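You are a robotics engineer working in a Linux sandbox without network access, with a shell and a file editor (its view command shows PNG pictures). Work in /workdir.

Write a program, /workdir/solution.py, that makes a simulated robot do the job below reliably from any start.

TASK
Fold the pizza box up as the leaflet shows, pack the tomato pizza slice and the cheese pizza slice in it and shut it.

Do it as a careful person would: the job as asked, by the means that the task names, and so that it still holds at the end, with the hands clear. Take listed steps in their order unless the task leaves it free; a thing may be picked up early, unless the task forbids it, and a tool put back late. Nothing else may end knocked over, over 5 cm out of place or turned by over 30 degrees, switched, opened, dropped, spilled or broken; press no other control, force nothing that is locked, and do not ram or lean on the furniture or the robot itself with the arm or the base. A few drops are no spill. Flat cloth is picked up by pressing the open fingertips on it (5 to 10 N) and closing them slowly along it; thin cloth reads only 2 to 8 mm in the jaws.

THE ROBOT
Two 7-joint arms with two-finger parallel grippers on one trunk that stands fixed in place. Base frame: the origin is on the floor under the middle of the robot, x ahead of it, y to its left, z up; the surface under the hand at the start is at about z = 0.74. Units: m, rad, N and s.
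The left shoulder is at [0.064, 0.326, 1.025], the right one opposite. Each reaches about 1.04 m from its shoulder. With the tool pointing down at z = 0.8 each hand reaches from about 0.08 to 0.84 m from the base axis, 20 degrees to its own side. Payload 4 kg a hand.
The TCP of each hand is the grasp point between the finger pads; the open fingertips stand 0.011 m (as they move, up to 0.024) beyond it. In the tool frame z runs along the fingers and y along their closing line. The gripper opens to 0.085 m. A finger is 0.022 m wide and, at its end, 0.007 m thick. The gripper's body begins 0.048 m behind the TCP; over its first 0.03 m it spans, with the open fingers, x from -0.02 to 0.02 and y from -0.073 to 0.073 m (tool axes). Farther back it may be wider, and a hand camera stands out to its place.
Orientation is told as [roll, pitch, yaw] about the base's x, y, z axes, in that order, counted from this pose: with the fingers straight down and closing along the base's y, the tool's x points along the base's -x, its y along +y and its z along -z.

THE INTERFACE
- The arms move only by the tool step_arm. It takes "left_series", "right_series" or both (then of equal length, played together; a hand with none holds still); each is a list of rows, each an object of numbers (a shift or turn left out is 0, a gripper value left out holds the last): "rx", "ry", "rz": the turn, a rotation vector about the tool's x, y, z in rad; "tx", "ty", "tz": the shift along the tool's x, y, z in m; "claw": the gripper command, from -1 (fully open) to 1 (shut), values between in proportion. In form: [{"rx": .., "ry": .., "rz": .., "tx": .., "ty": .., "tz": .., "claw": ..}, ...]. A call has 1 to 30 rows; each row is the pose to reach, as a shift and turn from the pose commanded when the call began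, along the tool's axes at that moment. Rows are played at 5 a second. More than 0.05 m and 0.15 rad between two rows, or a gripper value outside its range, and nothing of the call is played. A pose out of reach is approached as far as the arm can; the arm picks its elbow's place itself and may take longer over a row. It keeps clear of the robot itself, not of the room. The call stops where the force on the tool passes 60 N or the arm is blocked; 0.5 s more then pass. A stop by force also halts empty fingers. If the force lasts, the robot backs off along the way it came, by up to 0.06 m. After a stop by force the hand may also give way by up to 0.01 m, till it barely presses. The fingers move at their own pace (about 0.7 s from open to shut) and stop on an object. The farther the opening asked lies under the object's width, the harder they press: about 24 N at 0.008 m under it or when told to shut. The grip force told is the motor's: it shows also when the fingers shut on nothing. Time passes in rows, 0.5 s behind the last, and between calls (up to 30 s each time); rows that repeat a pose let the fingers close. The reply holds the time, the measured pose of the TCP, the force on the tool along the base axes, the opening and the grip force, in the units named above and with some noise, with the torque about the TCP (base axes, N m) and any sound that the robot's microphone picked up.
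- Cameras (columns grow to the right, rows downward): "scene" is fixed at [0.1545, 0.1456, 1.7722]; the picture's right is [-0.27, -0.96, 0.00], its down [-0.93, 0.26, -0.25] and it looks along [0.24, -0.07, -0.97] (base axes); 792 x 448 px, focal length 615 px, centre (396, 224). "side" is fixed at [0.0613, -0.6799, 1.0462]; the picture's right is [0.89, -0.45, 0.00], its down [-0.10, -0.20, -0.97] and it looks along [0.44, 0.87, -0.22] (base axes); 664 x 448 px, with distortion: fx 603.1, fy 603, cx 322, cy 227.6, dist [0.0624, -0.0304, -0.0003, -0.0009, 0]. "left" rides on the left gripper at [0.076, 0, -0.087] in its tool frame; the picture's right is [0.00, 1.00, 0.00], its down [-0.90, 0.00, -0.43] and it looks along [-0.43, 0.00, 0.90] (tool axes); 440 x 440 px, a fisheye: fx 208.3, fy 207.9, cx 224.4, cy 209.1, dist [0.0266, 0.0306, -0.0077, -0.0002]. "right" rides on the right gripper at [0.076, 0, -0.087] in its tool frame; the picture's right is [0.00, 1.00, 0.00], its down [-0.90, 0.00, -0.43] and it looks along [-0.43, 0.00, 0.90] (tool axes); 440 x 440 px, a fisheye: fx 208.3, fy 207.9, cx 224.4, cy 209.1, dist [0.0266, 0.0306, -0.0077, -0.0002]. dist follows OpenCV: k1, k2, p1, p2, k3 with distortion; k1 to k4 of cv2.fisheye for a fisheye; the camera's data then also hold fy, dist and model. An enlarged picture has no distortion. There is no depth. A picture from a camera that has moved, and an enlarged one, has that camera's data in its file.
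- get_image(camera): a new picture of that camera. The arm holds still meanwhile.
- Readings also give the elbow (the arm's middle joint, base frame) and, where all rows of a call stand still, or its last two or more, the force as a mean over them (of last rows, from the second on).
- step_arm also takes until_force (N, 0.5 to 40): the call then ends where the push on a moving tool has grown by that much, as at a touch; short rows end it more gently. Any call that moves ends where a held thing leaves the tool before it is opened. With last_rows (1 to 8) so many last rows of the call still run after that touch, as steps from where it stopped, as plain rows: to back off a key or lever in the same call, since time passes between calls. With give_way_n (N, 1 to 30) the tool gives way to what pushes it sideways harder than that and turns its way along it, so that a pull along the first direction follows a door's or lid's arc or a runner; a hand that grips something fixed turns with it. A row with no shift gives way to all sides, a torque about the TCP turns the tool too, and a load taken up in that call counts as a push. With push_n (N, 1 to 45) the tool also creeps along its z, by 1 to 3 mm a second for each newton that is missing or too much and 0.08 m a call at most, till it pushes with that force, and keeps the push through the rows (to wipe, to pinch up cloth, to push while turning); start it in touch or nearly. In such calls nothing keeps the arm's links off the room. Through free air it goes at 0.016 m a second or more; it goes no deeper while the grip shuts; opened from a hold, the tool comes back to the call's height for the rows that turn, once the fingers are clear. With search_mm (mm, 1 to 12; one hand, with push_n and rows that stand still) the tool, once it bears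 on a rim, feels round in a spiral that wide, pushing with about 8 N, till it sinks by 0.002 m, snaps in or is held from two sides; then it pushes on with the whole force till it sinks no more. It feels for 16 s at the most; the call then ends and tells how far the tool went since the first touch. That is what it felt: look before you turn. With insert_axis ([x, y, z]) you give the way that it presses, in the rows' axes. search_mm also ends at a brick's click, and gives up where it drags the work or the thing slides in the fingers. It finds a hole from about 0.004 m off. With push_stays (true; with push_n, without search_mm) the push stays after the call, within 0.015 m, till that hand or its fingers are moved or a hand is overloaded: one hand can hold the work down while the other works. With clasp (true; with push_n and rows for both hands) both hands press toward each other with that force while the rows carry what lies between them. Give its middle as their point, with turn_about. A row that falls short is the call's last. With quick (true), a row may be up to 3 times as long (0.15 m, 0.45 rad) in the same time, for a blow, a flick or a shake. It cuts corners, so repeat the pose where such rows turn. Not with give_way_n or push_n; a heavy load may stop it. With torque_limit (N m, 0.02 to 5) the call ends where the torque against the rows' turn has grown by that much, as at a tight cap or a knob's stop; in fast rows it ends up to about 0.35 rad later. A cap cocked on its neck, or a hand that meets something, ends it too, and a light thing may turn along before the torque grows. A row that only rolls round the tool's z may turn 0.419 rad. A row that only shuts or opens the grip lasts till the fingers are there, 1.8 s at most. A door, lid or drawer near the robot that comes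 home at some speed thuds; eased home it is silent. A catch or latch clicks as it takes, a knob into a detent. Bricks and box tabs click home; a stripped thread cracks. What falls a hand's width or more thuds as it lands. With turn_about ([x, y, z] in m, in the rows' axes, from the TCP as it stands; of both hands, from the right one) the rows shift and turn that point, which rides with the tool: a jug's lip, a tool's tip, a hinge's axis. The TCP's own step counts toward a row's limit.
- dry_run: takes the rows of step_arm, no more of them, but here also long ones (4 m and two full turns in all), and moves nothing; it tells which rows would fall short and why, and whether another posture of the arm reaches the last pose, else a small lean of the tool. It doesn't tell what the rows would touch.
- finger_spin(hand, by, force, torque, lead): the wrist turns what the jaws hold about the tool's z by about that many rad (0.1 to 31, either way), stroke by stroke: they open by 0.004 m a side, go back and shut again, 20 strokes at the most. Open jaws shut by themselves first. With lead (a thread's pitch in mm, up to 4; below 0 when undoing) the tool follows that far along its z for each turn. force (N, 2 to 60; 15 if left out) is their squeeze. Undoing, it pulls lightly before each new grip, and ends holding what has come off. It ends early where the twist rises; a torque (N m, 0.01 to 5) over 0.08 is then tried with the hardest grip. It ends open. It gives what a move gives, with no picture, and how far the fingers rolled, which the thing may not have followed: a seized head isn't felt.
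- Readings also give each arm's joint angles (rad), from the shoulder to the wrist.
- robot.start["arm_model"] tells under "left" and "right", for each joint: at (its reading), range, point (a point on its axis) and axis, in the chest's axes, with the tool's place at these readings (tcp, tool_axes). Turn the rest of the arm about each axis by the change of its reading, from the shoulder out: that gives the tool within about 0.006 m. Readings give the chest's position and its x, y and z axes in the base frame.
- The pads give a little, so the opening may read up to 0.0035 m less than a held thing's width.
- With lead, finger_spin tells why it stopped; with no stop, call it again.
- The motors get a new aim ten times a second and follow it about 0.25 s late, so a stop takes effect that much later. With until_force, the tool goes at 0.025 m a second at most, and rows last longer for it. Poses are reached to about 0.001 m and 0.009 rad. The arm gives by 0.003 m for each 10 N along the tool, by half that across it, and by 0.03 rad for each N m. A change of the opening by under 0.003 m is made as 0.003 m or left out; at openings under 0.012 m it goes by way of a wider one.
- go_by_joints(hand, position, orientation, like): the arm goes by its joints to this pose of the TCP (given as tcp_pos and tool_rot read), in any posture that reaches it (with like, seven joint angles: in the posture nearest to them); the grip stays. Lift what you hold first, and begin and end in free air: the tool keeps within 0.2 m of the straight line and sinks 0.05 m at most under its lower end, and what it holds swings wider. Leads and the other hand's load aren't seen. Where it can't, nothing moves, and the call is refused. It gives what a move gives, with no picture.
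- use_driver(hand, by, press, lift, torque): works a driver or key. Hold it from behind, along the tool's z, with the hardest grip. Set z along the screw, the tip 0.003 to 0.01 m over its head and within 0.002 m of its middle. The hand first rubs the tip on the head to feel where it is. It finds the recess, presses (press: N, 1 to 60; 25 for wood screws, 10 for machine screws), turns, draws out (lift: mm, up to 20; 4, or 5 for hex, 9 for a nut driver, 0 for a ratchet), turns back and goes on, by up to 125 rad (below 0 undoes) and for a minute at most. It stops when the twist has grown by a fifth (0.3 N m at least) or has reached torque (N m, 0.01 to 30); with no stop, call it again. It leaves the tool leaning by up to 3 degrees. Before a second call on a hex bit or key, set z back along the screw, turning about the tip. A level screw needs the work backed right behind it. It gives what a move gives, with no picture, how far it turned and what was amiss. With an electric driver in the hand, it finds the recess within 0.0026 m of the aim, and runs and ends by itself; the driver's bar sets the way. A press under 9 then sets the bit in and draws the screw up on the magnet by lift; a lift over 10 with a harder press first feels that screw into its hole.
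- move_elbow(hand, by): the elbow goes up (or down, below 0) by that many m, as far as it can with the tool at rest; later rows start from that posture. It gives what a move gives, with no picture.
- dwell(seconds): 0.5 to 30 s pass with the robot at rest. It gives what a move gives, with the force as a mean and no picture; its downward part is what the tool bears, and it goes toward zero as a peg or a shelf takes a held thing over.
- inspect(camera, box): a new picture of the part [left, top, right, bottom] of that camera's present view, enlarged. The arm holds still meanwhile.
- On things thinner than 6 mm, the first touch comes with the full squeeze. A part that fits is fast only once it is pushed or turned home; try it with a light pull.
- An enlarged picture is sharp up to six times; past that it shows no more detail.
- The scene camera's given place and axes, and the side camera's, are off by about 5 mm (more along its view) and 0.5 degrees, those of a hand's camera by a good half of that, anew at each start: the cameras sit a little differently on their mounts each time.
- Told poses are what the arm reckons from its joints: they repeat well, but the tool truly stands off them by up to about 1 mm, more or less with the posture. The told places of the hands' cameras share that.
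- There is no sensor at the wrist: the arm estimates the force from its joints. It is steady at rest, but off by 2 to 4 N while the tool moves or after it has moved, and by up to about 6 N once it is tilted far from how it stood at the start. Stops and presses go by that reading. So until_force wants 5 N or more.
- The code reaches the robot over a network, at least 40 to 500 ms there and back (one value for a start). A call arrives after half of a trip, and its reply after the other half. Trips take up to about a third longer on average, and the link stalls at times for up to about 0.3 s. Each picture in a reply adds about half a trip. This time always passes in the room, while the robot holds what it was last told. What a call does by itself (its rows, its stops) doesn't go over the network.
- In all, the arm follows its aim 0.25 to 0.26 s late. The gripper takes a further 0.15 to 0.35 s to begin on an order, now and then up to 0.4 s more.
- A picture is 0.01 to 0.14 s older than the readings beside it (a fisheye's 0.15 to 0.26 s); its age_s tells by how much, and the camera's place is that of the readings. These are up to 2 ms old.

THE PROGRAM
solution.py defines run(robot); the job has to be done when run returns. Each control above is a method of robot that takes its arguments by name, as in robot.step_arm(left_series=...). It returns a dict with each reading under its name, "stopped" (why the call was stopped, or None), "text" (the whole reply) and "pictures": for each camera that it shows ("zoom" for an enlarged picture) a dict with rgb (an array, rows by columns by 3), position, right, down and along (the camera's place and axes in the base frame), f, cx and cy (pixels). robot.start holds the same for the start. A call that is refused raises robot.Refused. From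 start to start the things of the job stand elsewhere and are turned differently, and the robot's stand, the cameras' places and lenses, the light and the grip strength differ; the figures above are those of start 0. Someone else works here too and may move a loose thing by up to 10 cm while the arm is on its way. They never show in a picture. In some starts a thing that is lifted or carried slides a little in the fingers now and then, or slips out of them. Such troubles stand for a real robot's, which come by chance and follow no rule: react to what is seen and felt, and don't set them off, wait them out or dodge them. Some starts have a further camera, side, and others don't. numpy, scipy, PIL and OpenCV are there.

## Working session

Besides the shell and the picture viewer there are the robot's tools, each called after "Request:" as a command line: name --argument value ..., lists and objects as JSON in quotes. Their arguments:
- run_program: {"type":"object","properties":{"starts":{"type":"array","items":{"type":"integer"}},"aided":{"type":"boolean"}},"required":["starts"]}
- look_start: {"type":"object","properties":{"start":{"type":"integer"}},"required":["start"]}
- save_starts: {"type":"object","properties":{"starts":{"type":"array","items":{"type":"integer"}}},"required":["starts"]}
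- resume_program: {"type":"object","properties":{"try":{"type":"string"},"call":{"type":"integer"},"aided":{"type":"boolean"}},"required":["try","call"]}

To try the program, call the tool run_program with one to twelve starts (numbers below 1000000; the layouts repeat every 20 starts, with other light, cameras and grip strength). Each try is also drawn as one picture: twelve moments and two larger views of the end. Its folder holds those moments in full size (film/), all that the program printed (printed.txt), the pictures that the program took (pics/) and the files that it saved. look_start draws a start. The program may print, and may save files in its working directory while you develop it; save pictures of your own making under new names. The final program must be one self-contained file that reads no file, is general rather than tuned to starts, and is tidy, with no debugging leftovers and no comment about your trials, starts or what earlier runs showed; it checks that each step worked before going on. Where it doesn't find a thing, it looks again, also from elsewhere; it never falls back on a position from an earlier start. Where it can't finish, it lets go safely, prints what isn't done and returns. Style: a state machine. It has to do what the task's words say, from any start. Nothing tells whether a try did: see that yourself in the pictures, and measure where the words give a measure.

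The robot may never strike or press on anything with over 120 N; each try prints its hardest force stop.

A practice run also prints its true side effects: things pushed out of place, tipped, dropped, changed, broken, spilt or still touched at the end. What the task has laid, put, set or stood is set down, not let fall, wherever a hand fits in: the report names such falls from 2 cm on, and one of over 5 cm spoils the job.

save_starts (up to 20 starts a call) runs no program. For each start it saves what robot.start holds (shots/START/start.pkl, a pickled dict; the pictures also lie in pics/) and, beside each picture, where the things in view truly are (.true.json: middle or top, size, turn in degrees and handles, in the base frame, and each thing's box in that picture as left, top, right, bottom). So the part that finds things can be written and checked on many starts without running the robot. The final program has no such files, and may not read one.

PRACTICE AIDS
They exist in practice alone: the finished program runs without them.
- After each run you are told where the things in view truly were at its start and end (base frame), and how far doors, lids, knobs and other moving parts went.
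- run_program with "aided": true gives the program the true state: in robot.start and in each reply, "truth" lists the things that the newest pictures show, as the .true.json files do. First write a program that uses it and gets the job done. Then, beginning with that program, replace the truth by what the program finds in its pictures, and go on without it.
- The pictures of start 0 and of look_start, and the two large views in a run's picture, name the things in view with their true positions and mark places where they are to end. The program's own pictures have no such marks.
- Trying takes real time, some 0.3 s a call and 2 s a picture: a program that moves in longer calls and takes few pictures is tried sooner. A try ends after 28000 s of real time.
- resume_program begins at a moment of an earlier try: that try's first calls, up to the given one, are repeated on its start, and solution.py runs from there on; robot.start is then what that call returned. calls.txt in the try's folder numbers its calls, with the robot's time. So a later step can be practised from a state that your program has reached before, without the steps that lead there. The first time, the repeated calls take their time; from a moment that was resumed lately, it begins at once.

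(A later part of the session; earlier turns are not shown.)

```bash
cd /workdir; grep -E "seat_tabs|press_front|take_tray|tip_tray|slide_tray|leave_tray" runs/062_start29/moves.txt | cut -c1-200 | sed 's/ g\[/ g[/g' | head -40
```

```text
383.3 FRONT seat_tabs:944 l L [55.4 -82.2 78.8] w0 g[0.5 -0.2 -1.2] F[-1. 0. 0.] R [-29.3 -82.3 5.1] w9 g[0.6 0.9 0.5] F[1. -0. -1.]  
384.5 FRONT seat_tabs:945 l L [55.7 -81.6 57.1] w0 g[0.7 0.4 1.1] F[-0. -2. 5.] R [-29.3 -82.3 5.1] w9 g[0.6 0.9 0.5] F[1. -1. -1.]  
386.1 FRONT seat_tabs:947 r L [55.8 -81.6 57.1] w0 g[0.7 0.4 1.1] F[-0. -2. 5.] R [-29.3 -82.3 5.1] w9 g[0.6 0.9 0.5] F[1. -1. -1.]  
388.2 FRONT seat_tabs:948 l L [57.3 -86.7 51.1] w0 g[2.1 -7.9 15.1] F[-2. -8. 28.] R [-29.3 -82.2 5.1] w9 g[0.6 1. 0.5] F[2. 0. -1.]  
389.8 FRONT seat_tabs:949 r L [57.3 -86.6 51. ] w0 g[2.1 -7.8 15. ] F[-2. -8. 28.] R [-29.8 -81. 5.1] w14 g[0.1 1. 0.1] F[1. -0. -1.]  
391.4 FRONT seat_tabs:947 r L [57.4 -86.5 50.9] w0 g[2.2 -7.8 14.9] F[-2. -8. 28.] R [-29.8 -81.9 4.8] w9 g[-0. 1.3 0.2] F[1. 1. 2.]  
392.6 FRONT seat_tabs:948 l L [57.5 -86.5 50.8] w0 g[2.2 -8.2 17.9] F[-3. -9. 34.] R [-29.7 -81.8 4.8] w9 g[0.1 1.4 0.2] F[2. 1. 2.]  
394.1 FRONT seat_tabs:949 r L [57.5 -86.3 50.7] w0 g[2.3 -8. 17.8] F[-3. -8. 34.] R [-30.2 -80.6 5.2] w14 g[-0.3 1.4 0.1] F[-0. 2. -0.]  
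395.7 FRONT seat_tabs:947 r L [57.6 -86. 50.5] w0 g[2.4 -7.8 17.6] F[-3. -8. 34.] R [-29.3 -81.6 5.4] w9 g[0.5 1.5 0.8] F[0. 4. 0.]  
396.9 FRONT seat_tabs:948 l L [57.3 -87.5 49.9] w0 g[2. -9.8 20. ] F[-3. -10. 37.] R [-29.2 -81.7 5.3] w9 g[0.6 1.5 0.7] F[0. 4. 0.]  
398.5 FRONT seat_tabs:949 r L [57.6 -87.2 49.2] w0 g[2.3 -9.5 19.3] F[-2. -10. 36.] R [-29.9 -81. 5.6] w13 g[-0.1 1. 0.5] F[1. 2. -0.]  
400.1 FRONT seat_tabs:947 r L [57.7 -87. 49.1] w0 g[2.4 -9.3 19.2] F[-2. -10. 36.] R [-29.6 -81.2 4.8] w9 g[0.2 2. 0.2] F[2. 2. -0.]  
401.0 FRONT seat_tabs:948 l L [57.8 -86.9 49.1] w0 g[2.5 -9.2 19.2] F[-2. -10. 35.] R [-29.6 -81.2 4.8] w9 g[0.2 2. 0.2] F[2. 2. -0.]  
402.6 FRONT seat_tabs:949 r L [57.9 -86.4 48.7] w0 g[2.6 -8.7 18.8] F[-2. -9. 35.] R [-30. -81.4 4.9] w13 g[0. 0.6 -0.1] F[0. 0. -1.]  
404.8 FRONT seat_tabs:952 l L [55.6 -82. 99.5] w0 g[0.6 -0. -0.5] F[1. -0. 1.] R [-29.7 -81.3 4.8] w14 g[0.3 0.7 -0.2] F[-1. 0. -0.]  
449.2 FRONT seat_tabs:944 l L [56. -81.9 78.7] w0 g[1.1 0. -1.3] F[1. 0. -0.] R [-29.3 -82.2 5. ] w9 g[0.6 1. 0.4] F[1. 1. 0.]  
450.4 FRONT seat_tabs:945 l L [56.2 -82.6 56.6] w0 g[1.2 -0.6 0.6] F[-1. 0. 5.] R [-29.3 -82.2 5. ] w9 g[0.6 1. 0.4] F[1. 1. 0.]  
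451.9 FRONT seat_tabs:947 r L [56.2 -82.6 56.5] w0 g[1.2 -0.6 0.5] F[-1. 0. 5.] R [-29.3 -82.2 5. ] w9 g[0.6 1. 0.4] F[1. 1. 0.]  
454.1 FRONT seat_tabs:948 l L [57.2 -86.5 50.8] w0 g[2. -7.8 14.8] F[-2. -7. 28.] R [-29.2 -82.1 5. ] w9 g[0.6 1.1 0.4] F[3. 1. -0.]  
455.7 FRONT seat_tabs:949 r L [57.3 -86.5 50.5] w0 g[2.1 -7.7 14.5] F[-1. -7. 27.] R [-30.1 -80.8 5.1] w13 g[-0.1 1.1 0.1] F[-0. 1. -0.]  
457.3 FRONT seat_tabs:947 r L [57.6 -85.8 49.3] w0 g[2.4 -7.1 13.3] F[-0. -8. 25.] R [-30.1 -80.5 5.2] w10 g[-0.3 2.6 0.6] F[-1. 1. 0.]  
458.4 FRONT seat_tabs:948 l L [57.7 -85.8 49.3] w0 g[2.5 -7.6 16.3] F[-2. -7. 30.] R [-30. -80.5 5.2] w10 g[-0.2 2.6 0.6] F[-0. 1. 0.]  
460.0 FRONT seat_tabs:949 r L [57.8 -85.4 49.1] w0 g[2.6 -7.3 16.1] F[-1. -6. 30.] R [-29.6 -81.1 5.5] w13 g[0.4 0.8 0.5] F[-1. -0. 0.]  
461.6 FRONT seat_tabs:947 r L [57.8 -85.7 48.9] w0 g[2.6 -7.5 15.9] F[-1. -7. 29.] R [-29.9 -80.8 5.1] w10 g[-0.1 2.4 0.5] F[1. 3. -0.]  
462.8 FRONT seat_tabs:948 l L [57.8 -85.7 48.8] w0 g[2.6 -8. 18.8] F[-2. -7. 36.] R [-29.9 -80.8 5.1] w10 g[-0.1 2.4 0.5] F[1. 3. -0.]  
464.4 FRONT seat_tabs:949 r L [57.9 -85. 48.3] w0 g[2.7 -7.3 18.3] F[-2. -7. 35.] R [-29.9 -81.1 5.5] w13 g[-0. 0.9 0.4] F[-0. -0. 0.]  
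465.9 FRONT seat_tabs:947 r L [58. -85.1 48.2] w0 g[2.8 -7.4 18.2] F[-2. -7. 35.] R [-30. -80.6 5.7] w10 g[-0.3 2.6 1.1] F[2. 2. -0.]  
466.9 FRONT seat_tabs:948 l L [58. -85.1 48.1] w0 g[2.8 -7.4 18.1] F[-2. -7. 35.] R [-30.1 -80.6 5.7] w10 g[-0.3 2.6 1.1] F[2. 2. -0.]  
468.5 FRONT seat_tabs:949 r L [58. -84.7 48.1] w0 g[2.8 -7.1 18.1] F[-1. -7. 35.] R [-29.6 -81.4 5.7] w13 g[0.2 0.4 0.6] F[0. 1. 1.]  click, click
470.7 FRONT seat_tabs:952 l L [56. -82.1 98.9] w0 g[1.1 -0.1 -1.1] F[0. 0. -0.] R [-29.3 -81.1 5.3] w13 g[0.6 0.8 0.2] F[-0. -1. -0.]  
477.6 FRONT press_front:959 l L [56. -82.1 100.2] w0 g[1. -0.2 -0.6] F[-0. 1. 0.] R [-99.9 -148.9 130. ] w50 g[0. 1.1 -0.1] F[0. -0. 1.]  
479.0 FRONT press_front:960 l L [0.6 -82.6 79.2] w0 g[0.6 -0.6 -0.8] F[1. -0. -0.] R [-100.1 -148.9 129.9] w50 g[-0.2 1.1 -0.2] F[1. -0. 1.]  
480.1 FRONT press_front:961 l L [0.7 -82.2 55.2] w0 g[0.8 -0.1 -0.8] F[0. -0. 1.] R [-99.9 -148.9 130. ] w50 g[0. 1.1 -0.1] F[1. -0. 1.]  
482.9 FRONT press_front:962 l L [1.5 -85.3 49.7] w0 g[1.5 -5.1 16.7] F[-3. -1. 38.] R [-100.4 -149. 130.2] w50 g[-0.5 1. 0.1] F[1. -0. 1.]  
485.0 FRONT press_front:963 l L [1.2 -82.3 99.5] w0 g[1.2 -0.3 -0.5] F[1. -1. -1.] R [-99.9 -148.9 130. ] w50 g[0. 1.1 -0.1] F[1. -0. 1.]  
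486.8 FRONT press_front:964 l L [30.3 99.7 159.3] w0 g[0.5 -0.2 -0.7] F[1. -1. -0.] R [-99.9 -148.8 130.1] w50 g[0. 1.2 0. ] F[2. -0. -1.]  
500.0 PLACE take_tray:777 r L [1.6 394.9 319.5] w85 g[0.9 -0.5 -0.5] F[-0. -1. 0.] R [-110.7 -558.5 319.4] w85 g[-0.4 0.6 -0.6] F[2. 1. 0.]  
503.4 PLACE take_tray:778 l L [41.2 -83.4 198.7] w35 g[1.2 -0.2 -1.3] F[-1. -0. -2.] R [-110.7 -558.6 319.5] w85 g[-0.4 0.5 -0.5] F[-1. -1. -0.]  
504.9 PLACE take_tray:779 l L [40.3 -83.1 74.1] w35 g[0.3 0.1 -0.9] F[0. -1. -0.] R [-110.7 -558.5 319.4] w85 g[-0.4 0.6 -0.6] F[-1. -1. -0.]  
507.9 PLACE take_tray:781 l L [40.7 -83.1 24.1] w35 g[0.7 0.1 -0.9] F[0. 0. 1.] R [-110.7 -558.5 319.4] w85 g[-0.4 0.6 -0.6] F[-1. -1. -0.]  
```

```bash
cd /workdir; ls; wc -l p/*.py; cat p/3_job.py
```

```text
__pycache__
lp.sh
mk.sh
p
p_045
pics
runs
shots
solution.py
start0
w
  224 p/1_motion.py
  376 p/2_sight.py
  554 p/3_job.py
   82 p/4_states.py
  136 p/d_dev.py
    0 p/t_a.py
    5 p/t_b.py
   20 p/t_survey.py
 1397 total


# ---------------------------------------------------------------- the job

LID_HALF = [(129, 120), (117, 185), (117, 277), (60, 338)]
BLANK = footprint(*across([(76, -190), (129, -135)] + LID_HALF))
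TRAY = footprint(*across([(84, -88), (84, 140), (117, 185), (117, 277), (60, 338)]))

# The table that the card and the fingers need while the tray and then the lid are folded.
TRAY_WORK = footprint((20, -206), (76, -190), (129, -135), (166, -70), (166, 80), *LID_HALF, (-60, 338), (-117, 277),
                      (-117, 185), (-129, 120), (-152, 70), (-152, -80), (-129, -135), (-76, -190), (-20, -206))
LID_WORK = footprint((90, -116), (120, -80), (120, 170), (155, 185), (155, 285), (60, 338), (20, 357), (-20, 357),
                     (-60, 338), (-117, 277), (-140, 230), (-140, 180), (-90, 130), (-90, -116))
LEFT_SHOULDER, RIGHT_SHOULDER = np.array([64, 326]), np.array([64, -326])


def tray_awkwardness(frame):
    """The left wrist must not come too near its shoulder at the near back ear."""
    cramped = max(252 - np.linalg.norm(frame.world((-106, 119, 0))[:2] - LEFT_SHOULDER), 0)
    return (cramped / 4) ** 2 + np.sum((np.r_[frame.origin[:2] - (425, 160), frame.yaw] / (70, 90, 14)) ** 2)


def lid_awkwardness(frame):
    """The right wrist must reach the near wing."""
    stretched = max(np.linalg.norm(frame.world((-130, 205, 0))[:2] - RIGHT_SHOULDER) - 690, 0)
    return (stretched / 10) ** 2 + np.sum((np.r_[frame.origin[:2] - (415, 115), frame.yaw] / (70, 90, 14)) ** 2)


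def on_front_wall(frame, turn, opening=0, lift=0):
    """The fingers astride the front wall of a tray that is tipped so far over its back crease."""
    crease, tilt = 86.5 * Y, spin(X, -turn)
    return frame.tips(crease + tilt @ ((40, -83.2, 25 + lift) - crease), tilt @ tool(0), opening)


LEFT_UP, RIGHT_UP = tool(90), tool(-90)
PARKED = {'left': ROBOT.tips((340, 560, 320), LEFT_UP, 85), 'right': ROBOT.tips((380, -400, 320), RIGHT_UP, 85)}
POSTURES = {'left': (-1.65, 0.65, -1.55, 1.75, -2.5, -1.4, 1.55), 'right': (-1.2, 0.55, -1.55, 1.75, -2.6, -1.4, 1.1)}
FRONT = ('front wall', 'wall top', 'inner wall')
FINGER_END = 9.5
GRASP = 7.0
CARRY = 82.0


class Job:
    """The robot, what it knows of the box, and the things it can do to it."""

    def __init__(self, robot):
        self.rig = Rig(robot)
        self.left, self.right = self.rig.hands
        self.mounts = {camera: np.zeros(9) for camera in ('left', 'right', 'scene')}
        self.box = Box(420, 150, 0)
        self.views = []
        self.room = None
        self.calibrated = self.upset = False
        self.drags = 0

    # ------------------------------------------------------------ looking

    def view(self, camera):
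        return View(self.rig.robot.get_image(camera=camera)['pictures'][camera], self.mounts[camera])

    def rise(self, height):
        """Both hands go straight up till their fingertips are at least so high."""
        self.rig.move({hand: [shifted(hand.aim, Z * max(TABLE + height + 24 - hand.aim.point[2], 0))]
                       for hand in self.rig.hands})

    def park(self, by_joints=False):
        """Move both arms out of the overhead camera's view; by the joints, they also take up their working postures."""
        self.rise(320)
        if by_joints:
            for hand in self.rig.hands:
                self.rig.swing(hand, PARKED[hand.name], POSTURES[hand.name])
        self.rig.move({hand: [PARKED[hand.name]] for hand in self.rig.hands}, rest=1)

    def survey(self, by_joints=False):
        """Find the box and the free table round it anew in a picture from overhead, and return that picture."""
        self.park(by_joints)
        overhead = self.view('scene')
        self.box, _ = fit(search_box(overhead, self.box), [overhead], reaches=(8, 5, 3, 3))
        self.room = Room(overhead, self.box)
        return overhead

    def hover(self):
        """Both hands go to where their cameras see all of the box."""
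        frame = Frame(max(self.box.pose[0], 410), self.box.pose[1], np.clip(self.box.yaw, -14, 14))
        self.rise(200)
        self.rig.move({self.left: [frame.tips((0, 155 if self.box.folds['back wall'] else 100, 200), LEFT_UP, 85)],
                       self.right: [frame.tips((0, -100, 200), RIGHT_UP, 85)]}, rest=1)

    def look(self, guesses=()):
        """Measure the box from above; if it is not where it was, search for it from overhead."""
        expected = self.box.pose
        for _ in range(3):
            self.hover()
            self.views = [self.view('left'), self.view('right')]
            box, share = max((measure(box, self.views, guesses) for box in self.box.stances()), key=lambda pair: pair[1])
            if share > 0.62:
                self.box = box.folded(dict.fromkeys(FRONT, 90)) if box.folds['front wall'] > 80 else box
                self.upset = box.folds['base'] > 10 or np.abs(box.pose - expected).max() > 15
                return
            self.survey()
        raise Trouble('the box cannot be made out')

    def glance(self, hand):
        """Make sure from close by that the box still is where it was measured."""
        box, share = measure(self.box, [self.view(hand.name)])
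        if share < 0.3 or np.abs(box.pose - self.box.pose).max() > 8:
            raise Trouble('the box has been moved')

    def calibrate(self):
        """Learn how the cameras sit on their mounts from views of the flat blank with the hands turned."""
        views = [self.survey(by_joints=True)]
        frame = Frame(*np.clip(self.box.pose[:2], (410, 100), (440, 160)), 0)
        for left, right in (((0, 260, 90), (0, 0, -90)), ((60, 130, 180), (-60, -130, 0)), ((0, 30, 90), (0, -170, -90)),
                            ((-30, 130, 0), (60, -130, 180)), ((0, 100, 90), (0, -100, -90))):
            self.rig.move({hand: [frame.tips((x, y, 200), tool(camera), 85)]
                           for hand, (x, y, camera) in ((self.left, left), (self.right, right))}, rest=1)
            views += [self.view('left'), self.view('right')]
        self.box, share = fit(self.box, views, mounts=list(self.mounts.values()))
        self.calibrated = share > 0.75
        if not self.calibrated:
            for mount in self.mounts.values():
                mount[:] = 0

    # ------------------------------------------------------------ holding and moving the box

    def press(self, hand, aim, force):
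        """Lower fingertips that stand just over their aim till they press on it with about that force."""
        free = hand.read('wrist_force')[2]
        trial = force / 3
        hand.go(shifted(aim, -Z * trial), step=5, rest=2)
        felt = abs(hand.read('wrist_force')[2] - free)
        hand.go(shifted(aim, -Z * trial * np.clip(force / max(felt, 1), 1, 2)), step=5)

    def hold(self, hand, x, y, axes, opening=0, force=30):
        """Press a flat part of the box down on the table."""
        hand.go(self.box.tips((x, y, 75), axes, opening), rest=1)
        self.glance(hand)
        if hand.go(self.box.tips((x, y, 10), axes, opening), until_force=12):
            raise Trouble('something is in the way of the holding hand')
        self.press(hand, self.box.tips((x, y, CARD), axes, opening), force)

    def is_tray(self):
        return self.rig.clicks >= 2

    def needs(self):
        return (LID_WORK, lid_awkwardness) if self.is_tray() else (TRAY_WORK, tray_awkwardness)

    def has_room(self):
        """Whether the box stands flat and nearly as well as it can; less is asked each time that it has been slid."""
        now, best = (self.room.cost(pose, *self.needs()) for pose in (self.box.pose, self.room.best_place(*self.needs())))
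        return self.box.folds['base'] < 10 and now < best + 1.5 * 2 ** max(self.drags - 1, 0)

    def make_room(self):
        """Slide the box to where there is room for what is still to be done to it."""
        self.park()
        self.room = Room(self.view('scene'), self.box)
        way = self.room.best_way(self.box.pose, self.room.best_place(*self.needs()), TRAY if self.is_tray() else BLANK)
        (self.slide_tray if self.is_tray() else self.drag_blank)([Box(*pose, self.box.folds | {'base': 0}) for pose in way])

    def drag_blank(self, way):
        """Slide the blank along a way under the fingertips of both hands."""
        spots = {self.left: (40, 200, LEFT_UP), self.right: (0, -50, RIGHT_UP)}
        self.rig.move({hand: [self.box.tips((x, y, 130), axes, 0)] for hand, (x, y, axes) in spots.items()})
        for hand, spot in spots.items():
            self.hold(hand, *spot, force=12)
        self.rig.move({hand: [self.box.transfer(hand.aim, box) for box in way] for hand in spots}, step=12, turn=3, rest=2)
        self.rig.move({hand: [shifted(hand.aim, hand.give * (-1, -1, 0))] for hand in spots}, rest=2)
        self.rig.move({hand: [shifted(hand.aim, hand.give * (1, 1, 0) + Z * 15)] for hand in spots}, step=8)
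        self.box = way[-1]
        self.drags += 1
        self.survey()

    def take_tray(self):
        """Pinch the front wall with the left hand."""
        hand, turn = self.left, self.box.folds['base']
        self.right.go(PARKED['right'])
        hand.go(on_front_wall(self.box, turn, 35, 175))
        hand.go(on_front_wall(self.box, turn, 35, 50), rest=1)
        self.glance(hand)
        if hand.go(on_front_wall(self.box, turn, 35), until_force=12):
            raise Trouble('the fingers missed the front wall')
        hand.grip(0)

    def holds_tray(self):
        return self.left.opening > 5

    def tip_tray(self, start, end):
        turns = np.linspace(start, end, int(abs(end - start) / 6) + 2)[1:]
        self.left.go(*[on_front_wall(self.box, turn) for turn in turns], rest=2, held=self.holds_tray)

    def leave_tray(self):
        self.left.grip(35)
        self.left.go(on_front_wall(self.box, 0, 35, 75), self.box.tips((40, 60, 200), tool(45), 35))

    def slide_tray(self, way):
        """Set the tray flat if it has reared up, and slide it along a way."""
        self.take_tray()
        self.tip_tray(self.box.folds['base'], 0)
        self.left.go(*[on_front_wall(box, 0) for box in way], step=15, turn=3, rest=1, held=self.holds_tray)
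        self.box = way[-1]
        self.leave_tray()

    # ------------------------------------------------------------ folding

    def fold_up(self, hand, camera, name, lift_at, push_at, angle, lean_y=0):
        """Fold a flat panel by the inner face of one finger: lift its edge off the table, then push it over.

        `lift_at` and `push_at` are places along the crease; the panel is pushed to `angle` and then springs back.
        """
        panel = PANELS[name]
        out, along = panel.outward, np.abs(np.cross(panel.outward, Z))
        width = max(np.array(panel.outline) @ out[:2]) - panel.hinge

        def finger(place, reach, z, lean=0):
            axes = tool(camera, 6 * out[0], 6 * out[1] + lean)
            return self.box.pad(along * place + out * (panel.hinge + reach) + Z * z, axes, 50, out)

        def arc(turn, radius=None):
            radius = radius or width - 8 - min(turn, 90) / 30
            return finger(push_at, radius * cos(turn) + 1.5 * sin(turn),
                          radius * sin(turn) + (3 if turn > 120 else 1.8), lean_y)

        begin = max(self.box.folds[name] - 35, 0)
        if self.box.folds[name] < 15:
            hand.go(finger(lift_at, width + 6, 75))
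            self.lift_edge(hand, lambda reach, z: finger(lift_at, reach, z), width, out, 48)
        else:
            hand.go(shifted(arc(begin, width + 6), Z * 70))
        hand.go(shifted(arc(begin, width + 6), Z * 11))
        hand.go(arc(begin, width + 5), arc(begin), step=5)
        hand.go(*map(arc, np.linspace(begin + 7, angle, 28)), rest=2)
        self.rig.dwell(12)
        hand.go(*map(arc, np.linspace(angle, min(85, angle - 40), 6)[1:]), finger(push_at, 12, 75, lean_y))

    def lift_edge(self, hand, finger, width, out, angle, *onward):
        """Wedge a finger against the edge of a flat panel and lever it up; a raised panel pushes the finger back."""
        # A pressing arm also pushes away from the robot, so the holding hand draws back against a push that way.
        brace = self.box.axes @ X * min(out[0], 0) * 10
        if brace.any():
            self.left.go(shifted(self.left.aim, brace), step=4)
        for _ in range(3):
            hand.go(finger(width + 6, 8))
            free = hand.read('wrist_force')
            hand.go(finger(width + 5, -1.8), finger(width - 14.5, -1.8), step=4)
            felt = (hand.read('wrist_force') - free) @ self.box.axes @ out
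            reach = width - 14.5 * np.clip(17 / max(felt, 1), 1, 1.4)
            hand.go(finger(reach, -1.8), *[finger((reach + 1) * cos(turn), (width - 3) * sin(turn) - 2)
                                           for turn in range(4, angle + 1, 4)], *onward, rest=2)
            pushed_back = hand.give @ self.box.axes @ out
            hand.go(finger(width + 6, width * sin(angle) + 2))
            if pushed_back > 1.8:
                break
        else:
            raise Trouble('the edge of a panel did not come off the table')
        if brace.any():
            self.left.go(shifted(self.left.aim, -brace), step=4)

    def fold_side(self, side):
        sign = 1 if side == 'far' else -1
        hand, holder = self.rig.hands[::sign]
        self.rig.move({hand: [self.box.tips((sign * 110, sign * 100, 130), tool(sign * 90), 50)],
                       holder: [self.box.tips((sign * -40, sign * -50, 130), tool(sign * -90), 0)]})
        self.hold(holder, sign * -40, sign * -50, tool(sign * -90))
        self.fold_up(hand, sign * 90, f'{side} side', sign * -50, sign * 60, 165)
        self.box = self.box.folded({f'{side} side': 90, f'{side} front ear': -30, f'{side} back ear': -30})

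    def open_ears(self, end):
        """The sides whose ear at this end is not folded in."""
        ears = {side: f'{side} {end} ear' for side in ('near', 'far')}
        return [side for side, ear in ears.items() if min(self.box.folds[ear], ear_angle(self.views, self.box, ear)) < 70]

    def fold_ears(self, end):
        sign, sides = 1 if end == 'back' else -1, self.open_ears(end)
        hand, holder = self.rig.hands[::sign]
        self.rig.move({hand: [self.box.tips((0, sign * 120, 130), tool(sign * 90), 55)],
                       holder: [self.box.tips((0, sign * -59, 130), tool(sign * -90), 60)]})
        self.hold(holder, 0, sign * -59, tool(sign * -90), 60, force=22)
        for side in sides:
            self.fold_ear(hand, 1 if side == 'far' else -1, sign)
            self.box = self.box.folded({f'{side} {end} ear': 87})

    def fold_ear(self, hand, sign_x, sign_y, pinch=28):
        """Sweep an ear round its corner, then pinch it toward its side wall so that it stays there."""
        def finger(inward, beyond, z, opening, lean=0):
            point = (sign_x * (81.5 - inward), sign_y * (94.2 + beyond), z)
            return self.box.pad(point, tool(sign_y * 90, lean * sign_x), opening, sign_x * X)

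        hand.go(finger(-32, 25, 75, 55, 4))
        hand.go(finger(-32, 25, 8, 55, 4), step=20)
        hand.go(*[finger(*place, 8, 45, 4) for place in ((-10, 25), (25, 25), (38, 15), (42, -2))], step=8, rest=1)
        hand.go(finger(42, 38, 8, 45, 4), finger(42, 38, 68, 45, 4), finger(-10, 45, 68, 45), finger(-10, 45, 15, 45),
                step=20)
        hand.go(finger(-10, -8, 15, 45), finger(-1, -9, 15, 40), finger(-1, -36, 15, 40), step=8)
        hand.go(*[finger(-1, -36, 15, opening) for opening in np.linspace(40, pinch, 4)], rest=4)
        self.rig.dwell(8)
        hand.go(finger(-1, -36, 15, 40), rest=2)
        hand.go(finger(-1, -9, 15, 40), finger(-6, 12, 15, 44), finger(-6, 12, 75, 44), step=12)

    def raise_front(self):
        """Lift the flat front panels off the table and stand them up."""
        def finger(reach, z):
            return self.box.pad((0, -86.5 - reach, z), tool(180, 0, -6), 50, -Y)

        hand = self.right
        hand.go(finger(106, 75))
        self.lift_edge(hand, lambda reach, z: finger(52 + reach, z), 48.5, -Y, 36, finger(77, 28), finger(74, 31))
        hand.go(finger(106, 12), finger(105, 1), finger(93, 1), step=5)
        hand.go(*[finger(90 * cos(turn), 90 * sin(turn) - 12) for turn in np.linspace(12, 58, 16)],
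                *[finger(79 * cos(turn), 79 * sin(turn) + 1.5) for turn in np.linspace(58, 104, 16)])

    def inner_finger(self, y, z, opening=50):
        """The right hand astride the front wall, placed by the finger that is inside the tray."""
        return self.box.pad((-30, y, z), tool(180, -8), opening, Y)

    def roll_front(self):
        """Push the standing front panels over the ears with the back of a finger."""
        hand, finger = self.right, self.inner_finger
        hand.go(finger(-130, 115), finger(-180, 115), finger(-180, 78), step=20)
        hand.go(*[finger(*place) for place in ((-135, 78), (-100, 88), (-72, 88), (-57, 76), (-51, 62), (-50, 48),
                                               (-52, 36, 42))], step=6)

    def regain_front(self):
        """Push front panels that have sprung back into an arch up again, with one finger outside and one on top."""
        def outer(y, z, lean):
            return self.box.pad((-30, y, z), tool(180, -8, lean), 42, -Y)

        self.right.go(outer(-175, 100, -35), outer(-175, 30, -35), step=20)
        self.right.go(outer(-120, 30, -35), outer(-89, 38, -30), outer(-89, 36, 0), step=5, turn=3)

    def pinch_front(self):
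        """Come down past the inner wall's lower edge and draw that toward the front wall."""
        hand, finger = self.right, self.inner_finger
        hand.go(finger(-54, 24, 36), finger(-54, 0, 36), step=4, rest=1)
        for place in ((-55, 5, 35), (-61, 5, 28), (-69, 5, 20), (-83.2, 5, 0)):
            hand.go(finger(*place), step=4, rest=3)

    def seat_tabs(self):
        """Press on the wall's top: the pinch sets the inner wall's tabs over their slots, and eased, lets them drop in."""
        def top(y, z):
            return self.box.tips((55, y, z), tool(0, 15), 0)

        left, right = self.left, self.right
        left.go(shifted(left.aim, Z * 20), shifted(left.aim, Z * 115), top(-40, 100), top(-82, 80))
        left.go(top(-82, 56), step=10)
        for y, z in ((-78.5, 36), (-78, 33), (-77.5, 30), (-77.5, 30)):
            right.go(self.inner_finger(-83.2, 5, 0), rest=4)
            left.go(top(y, z), step=3, rest=1)
            right.go(self.inner_finger(-75.5, 5, 13), rest=4)
            if self.is_tray():
                break
        left.go(top(-82, 56), top(-82, 100), step=10)

    def press_front(self):
        """Press the top of the front wall down flat."""
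        def top(y, z):
            return self.box.tips((0, y, z), tool(0), 0)

        self.left.go(shifted(self.left.aim, Z * max(top(0, 100).point[2] - self.left.aim.point[2], 0)))
        self.left.go(top(-82, 100), top(-82, 80))
        self.left.go(top(-82, 56), step=10)
        self.left.go(top(-81, 48), top(-80, 43), top(-80, 33), step=3, rest=2)
        self.left.go(top(-82, 100), step=10)
        self.left.go(self.box.tips((30, 100, 160), tool(0), 0))

    def fold_front(self):
        left, right, box = self.left, self.right, self.box
        clear = box.tips((-100, -150, 130), tool(180), 50)
        self.rig.move({right: [clear], left: [box.tips((0, 68, 130), tool(0, 0, 12), 0)]})
        if box.folds['front wall'] < 80:
            self.hold(left, 0, 68, tool(0, 0, 12), force=32)
            if box.folds['front wall'] < 30:
                self.raise_front()
            if box.folds['front wall'] < 30 or box.folds['wall top'] + box.folds['inner wall'] < 70:
                self.roll_front()
            else:
                self.regain_front()
            self.pinch_front()
            self.seat_tabs()
            right.go(self.inner_finger(-68, 6, 30), rest=4)
            right.go(self.inner_finger(-50, 20, 80), rest=3)
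            right.go(self.inner_finger(-50, 100, 80), clear, step=15)
        if self.is_tray() or box.folds['front wall'] > 80:
            self.press_front()
            self.box = box.folded(dict.fromkeys(FRONT, 90))
        else:
            left.go(box.tips((30, 100, 160), tool(0), 0))

    def fold_back(self):
        """Tip the tray over its back crease, so that the table folds the back wall up."""
        self.take_tray()
        self.tip_tray(0, 85)
        self.rig.dwell(3)
        self.tip_tray(85, 0)
        self.box = self.box.folded({'back wall': 30})
        self.leave_tray()

    def hold_lid(self, hand, x, y, axes):
        """Press the sprung lid flat on the table; gives the way by which to let it up again."""
        def on_lid(turn):
            return self.box.tips((x, 86.5 + (y - 86.5) * cos(turn), CARD + (y - 86.5) * sin(turn)), axes, 0)

        way = [on_lid(turn) for turn in np.linspace(55, 3, 14)]
        hand.go(shifted(way[0], Z * (hand.aim.point[2] - way[0].point[2])), way[0], rest=1)
        self.glance(hand)
        hand.go(*way)
        self.press(hand, on_lid(0), 30)
        return [on_lid(0), *way[::-1]]

    def fold_lid_panel(self, name):
        """Fold a wing or the flap while the other hand holds the lid down."""
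        left, right, box = self.left, self.right, self.box
        hand, holder, wait, spot, stroke = {
            'far wing': (left, right, (140, 260, 90), (-50, 205, tool(-90, 0, -15)), (90, name, 205, 264, 170)),
            'near wing': (right, left, (-130, 60, -90), (32, 235, tool(90, 0, 18)), (-90, name, 208, 200, 170, -14)),
            'flap': (left, right, (0, 345, 0), (0, 170, tool(-90, 0, -15)), (0, name, 0, 0, 112)),
        }[name]
        aside = box.tips((*wait[:2], 220), tool(wait[2]), 50)
        if holder is left:
            left.go(box.tips((32, 200, 210), LEFT_UP, 0))
        hand.go(aside)
        way_up = self.hold_lid(holder, *spot)
        self.fold_up(hand, *stroke)
        hand.go(shifted(hand.aim, Z * 50), aside)
        holder.go(*way_up)
        self.rise(200)
        self.box = box.folded({name: 60 if name == 'flap' else 95})
        if holder is right:
            right.go(box.tips((0, -100, 200), RIGHT_UP, 85))

    # ------------------------------------------------------------ packing

    def packed(self):
        return packed_slices(self.views[1], self.box)

    def find_slice(self, wanted):
        """Look for the slices that are still wanted, from overhead and then from over the table; tomato comes first."""
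        self.park()
        slices = loose_slices(self.view('scene'), self.box, (470, -30), 330, 3.0)
        for x, y in ((420, -100), (520, -100), (420, -220)):
            if not slices:
                self.right.go(ROBOT.tips((x, y, 220), RIGHT_UP, 85), rest=1)
                slices = loose_slices(self.view('right'), self.box, (x, y), 260, 2.0)
        if not slices:
            raise Trouble('no slice is to be seen')
        return max(slices[:wanted], key=lambda found: found.redness).frame

    def hover_over_slice(self, frame):
        """Bring the open right hand right over a slice, following it if it has been moved."""
        self.right.go(frame.tips((0, 0, 200), RIGHT_UP, 85))
        for height in (130, 70, 70, 70):
            self.right.go(frame.tips((0, 0, height), RIGHT_UP, 85), rest=2)
            slices = loose_slices(self.view('right'), self.box, frame.origin[:2], 190, 1.5)
            if not slices:
                break
            aimed, frame = frame, min((found.frame for found in slices),
                                      key=lambda other: np.linalg.norm(other.origin - frame.origin))
            if np.linalg.norm(aimed.origin - frame.origin) < 12 and abs(aimed.yaw - frame.yaw) < 20 and height == 70:
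                return frame
        raise Trouble('the slice is no longer where it was seen')

    def grasp_slice(self, frame):
        """Take a slice across its width, well above its bottom and gently enough not to dent it."""
        hand = self.right
        hand.go(frame.tips((0, 0, 40), RIGHT_UP, 70), rest=1)
        if hand.go(frame.tips((0, 0, BOARD + GRASP), RIGHT_UP, 70), until_force=7, step=4):
            raise Trouble('a finger came down on something beside the slice')
        for opening in (56, 50.5, 46.8, 43.5):
            hand.go(frame.tips((0, 0, BOARD + GRASP), RIGHT_UP, opening), rest=4)
            if opening < 48 and hand.read('gripper_force') > 0.9:
                return
        raise Trouble('the fingers found no slice between them')

    def holds_slice(self):
        return self.right.read('gripper_force') > 0.55

    def carry_slice(self, frame, x=0, y=0):
        """Lift the slice just clear of the tray's walls and take it over a place."""
        hand = self.right
        over = frame.tips((x, y, CARRY), RIGHT_UP, hand.aim.opening)
        hand.go(shifted(hand.aim, Z * (over.point[2] - hand.aim.point[2])), step=15, held=self.holds_slice)
        hand.go(over, step=20, rest=1, held=self.holds_slice)

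    def set_slice_down(self, ground):
        """Lower the slice on to a ground at that height and let go of it."""
        hand = self.right
        down = shifted(hand.aim, Z * (ground + GRASP + 0.5 - CARRY))
        hand.go(shifted(down, Z * 15), step=12, held=self.holds_slice)
        hand.go(down, step=4, rest=2)
        hand.go(down._replace(opening=55), rest=4)
        hand.go(shifted(hand.aim, Z * 70), step=15)

    def pack_slice(self):
        packed = self.packed()
        x = -35 if packed and self.box.local(packed[0].frame.origin)[0] > 0 else 35
        frame = self.hover_over_slice(self.find_slice(2 - len(packed)))
        self.left.go(self.box.tips((0, 155, 200), LEFT_UP, 85))
        self.grasp_slice(frame)
        self.carry_slice(self.box, x, 2)
        try:
            self.glance(self.left)
        except Trouble:
            self.carry_slice(frame)
            self.set_slice_down(BOARD)
            raise
        self.set_slice_down(CARD)

    # ------------------------------------------------------------ shutting

    def fingers(self, point, axes):
        """The half open fingers with the middle of their rounded ends at a point."""
        return self.box.tips(point + axes[:, 2] * FINGER_END, axes, 40)

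    def behind_lid(self, elevation, reach=145, gap=0):
        """The left fingers against the lid's outside when it has swung so far; a low lid is pushed by its edge."""
        axes = tool(90, 0, np.interp(elevation, [95, 140], [25, 0]))
        wall = min(90, 0.9 * elevation + 3)
        hinge = np.array([0, 86.5 + 48.1 * cos(wall), 1.5 + 48.1 * sin(wall)])
        along, outward = spin(X, elevation) @ Y, spin(X, elevation) @ -Z
        if elevation < 65:
            return self.fingers(hinge + along * 163 + outward * 1.5 + axes @ (11, 0, 16) + Y * gap, axes)
        return self.fingers(hinge + along * reach + outward * (1.5 + FINGER_END), axes)

    def shut(self):
        """Swing the lid over with the left hand while the right one steadies the box and then tucks the flap in."""
        left, right, box = self.left, self.right, self.box
        steadying, tucking = tool(-90, 0, -40), tool(-90, 0, -15)
        start = self.behind_lid(20, gap=20)
        self.rig.move({left: [shifted(start, Z * 120)], right: [self.fingers((0, -110, 120), steadying)]})
        right.go(self.fingers((0, -84, 70), steadying), rest=1)
        self.glance(right)
        self.press(right, self.fingers((0, -83, 51 + FINGER_END), steadying), 15)
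        left.go(start)
        left.go(*map(self.behind_lid, np.linspace(20, 130, 30)))
        left.go(*map(self.behind_lid, np.linspace(131, 142, 12), np.linspace(137, 50, 12)))
        right.go(self.fingers((0, -83, 68), steadying), step=5)
        right.go(self.fingers((0, -130, 80), tucking))
        left.go(*[self.behind_lid(elevation, 50) for elevation in np.linspace(145, 159, 6)], rest=2)
        right.go(*[self.fingers((0, y, z), tucking) for y, z in ((-112, 72), (-100, 68), (-90, 64), (-82, 63))], step=5)
        for elevation, y in ((162, -82.5), (165, -83.5), (168, -85), (171, -87)):
            self.rig.move({left: [self.behind_lid(elevation, 50)], right: [self.fingers((0, y, 63), tucking)]}, rest=2)
        right.go(self.fingers((0, -125, 70), tucking), step=10)
        left.go(self.behind_lid(182, 50), step=2, rest=2)
        self.rig.move({left: [box.tips((0, 38, 110), LEFT_UP, 40)], right: [box.tips((0, -200, 150), RIGHT_UP, 85)]})
        left.go(box.tips((0, -50, 110), LEFT_UP, 40), box.tips((0, -50, 70), LEFT_UP, 40))
        left.go(box.tips((0, -50, 50.5), LEFT_UP, 40), step=3, rest=2)
        self.rig.dwell(10)
        left.go(box.tips((0, -50, 130), LEFT_UP, 40), step=10)
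        self.box = box.folded(dict.fromkeys(('back wall', 'lid', 'flap', 'far wing', 'near wing'), 90))

    def let_go(self):
        """Open the fingers a little, so that they hold nothing, and lift the hands clear."""
        self.rig.move({hand: [Aim(hand.point, hand.axes, min(hand.opening + 12, 85))] for hand in self.rig.hands}, rest=4)
        self.rise(200)
```

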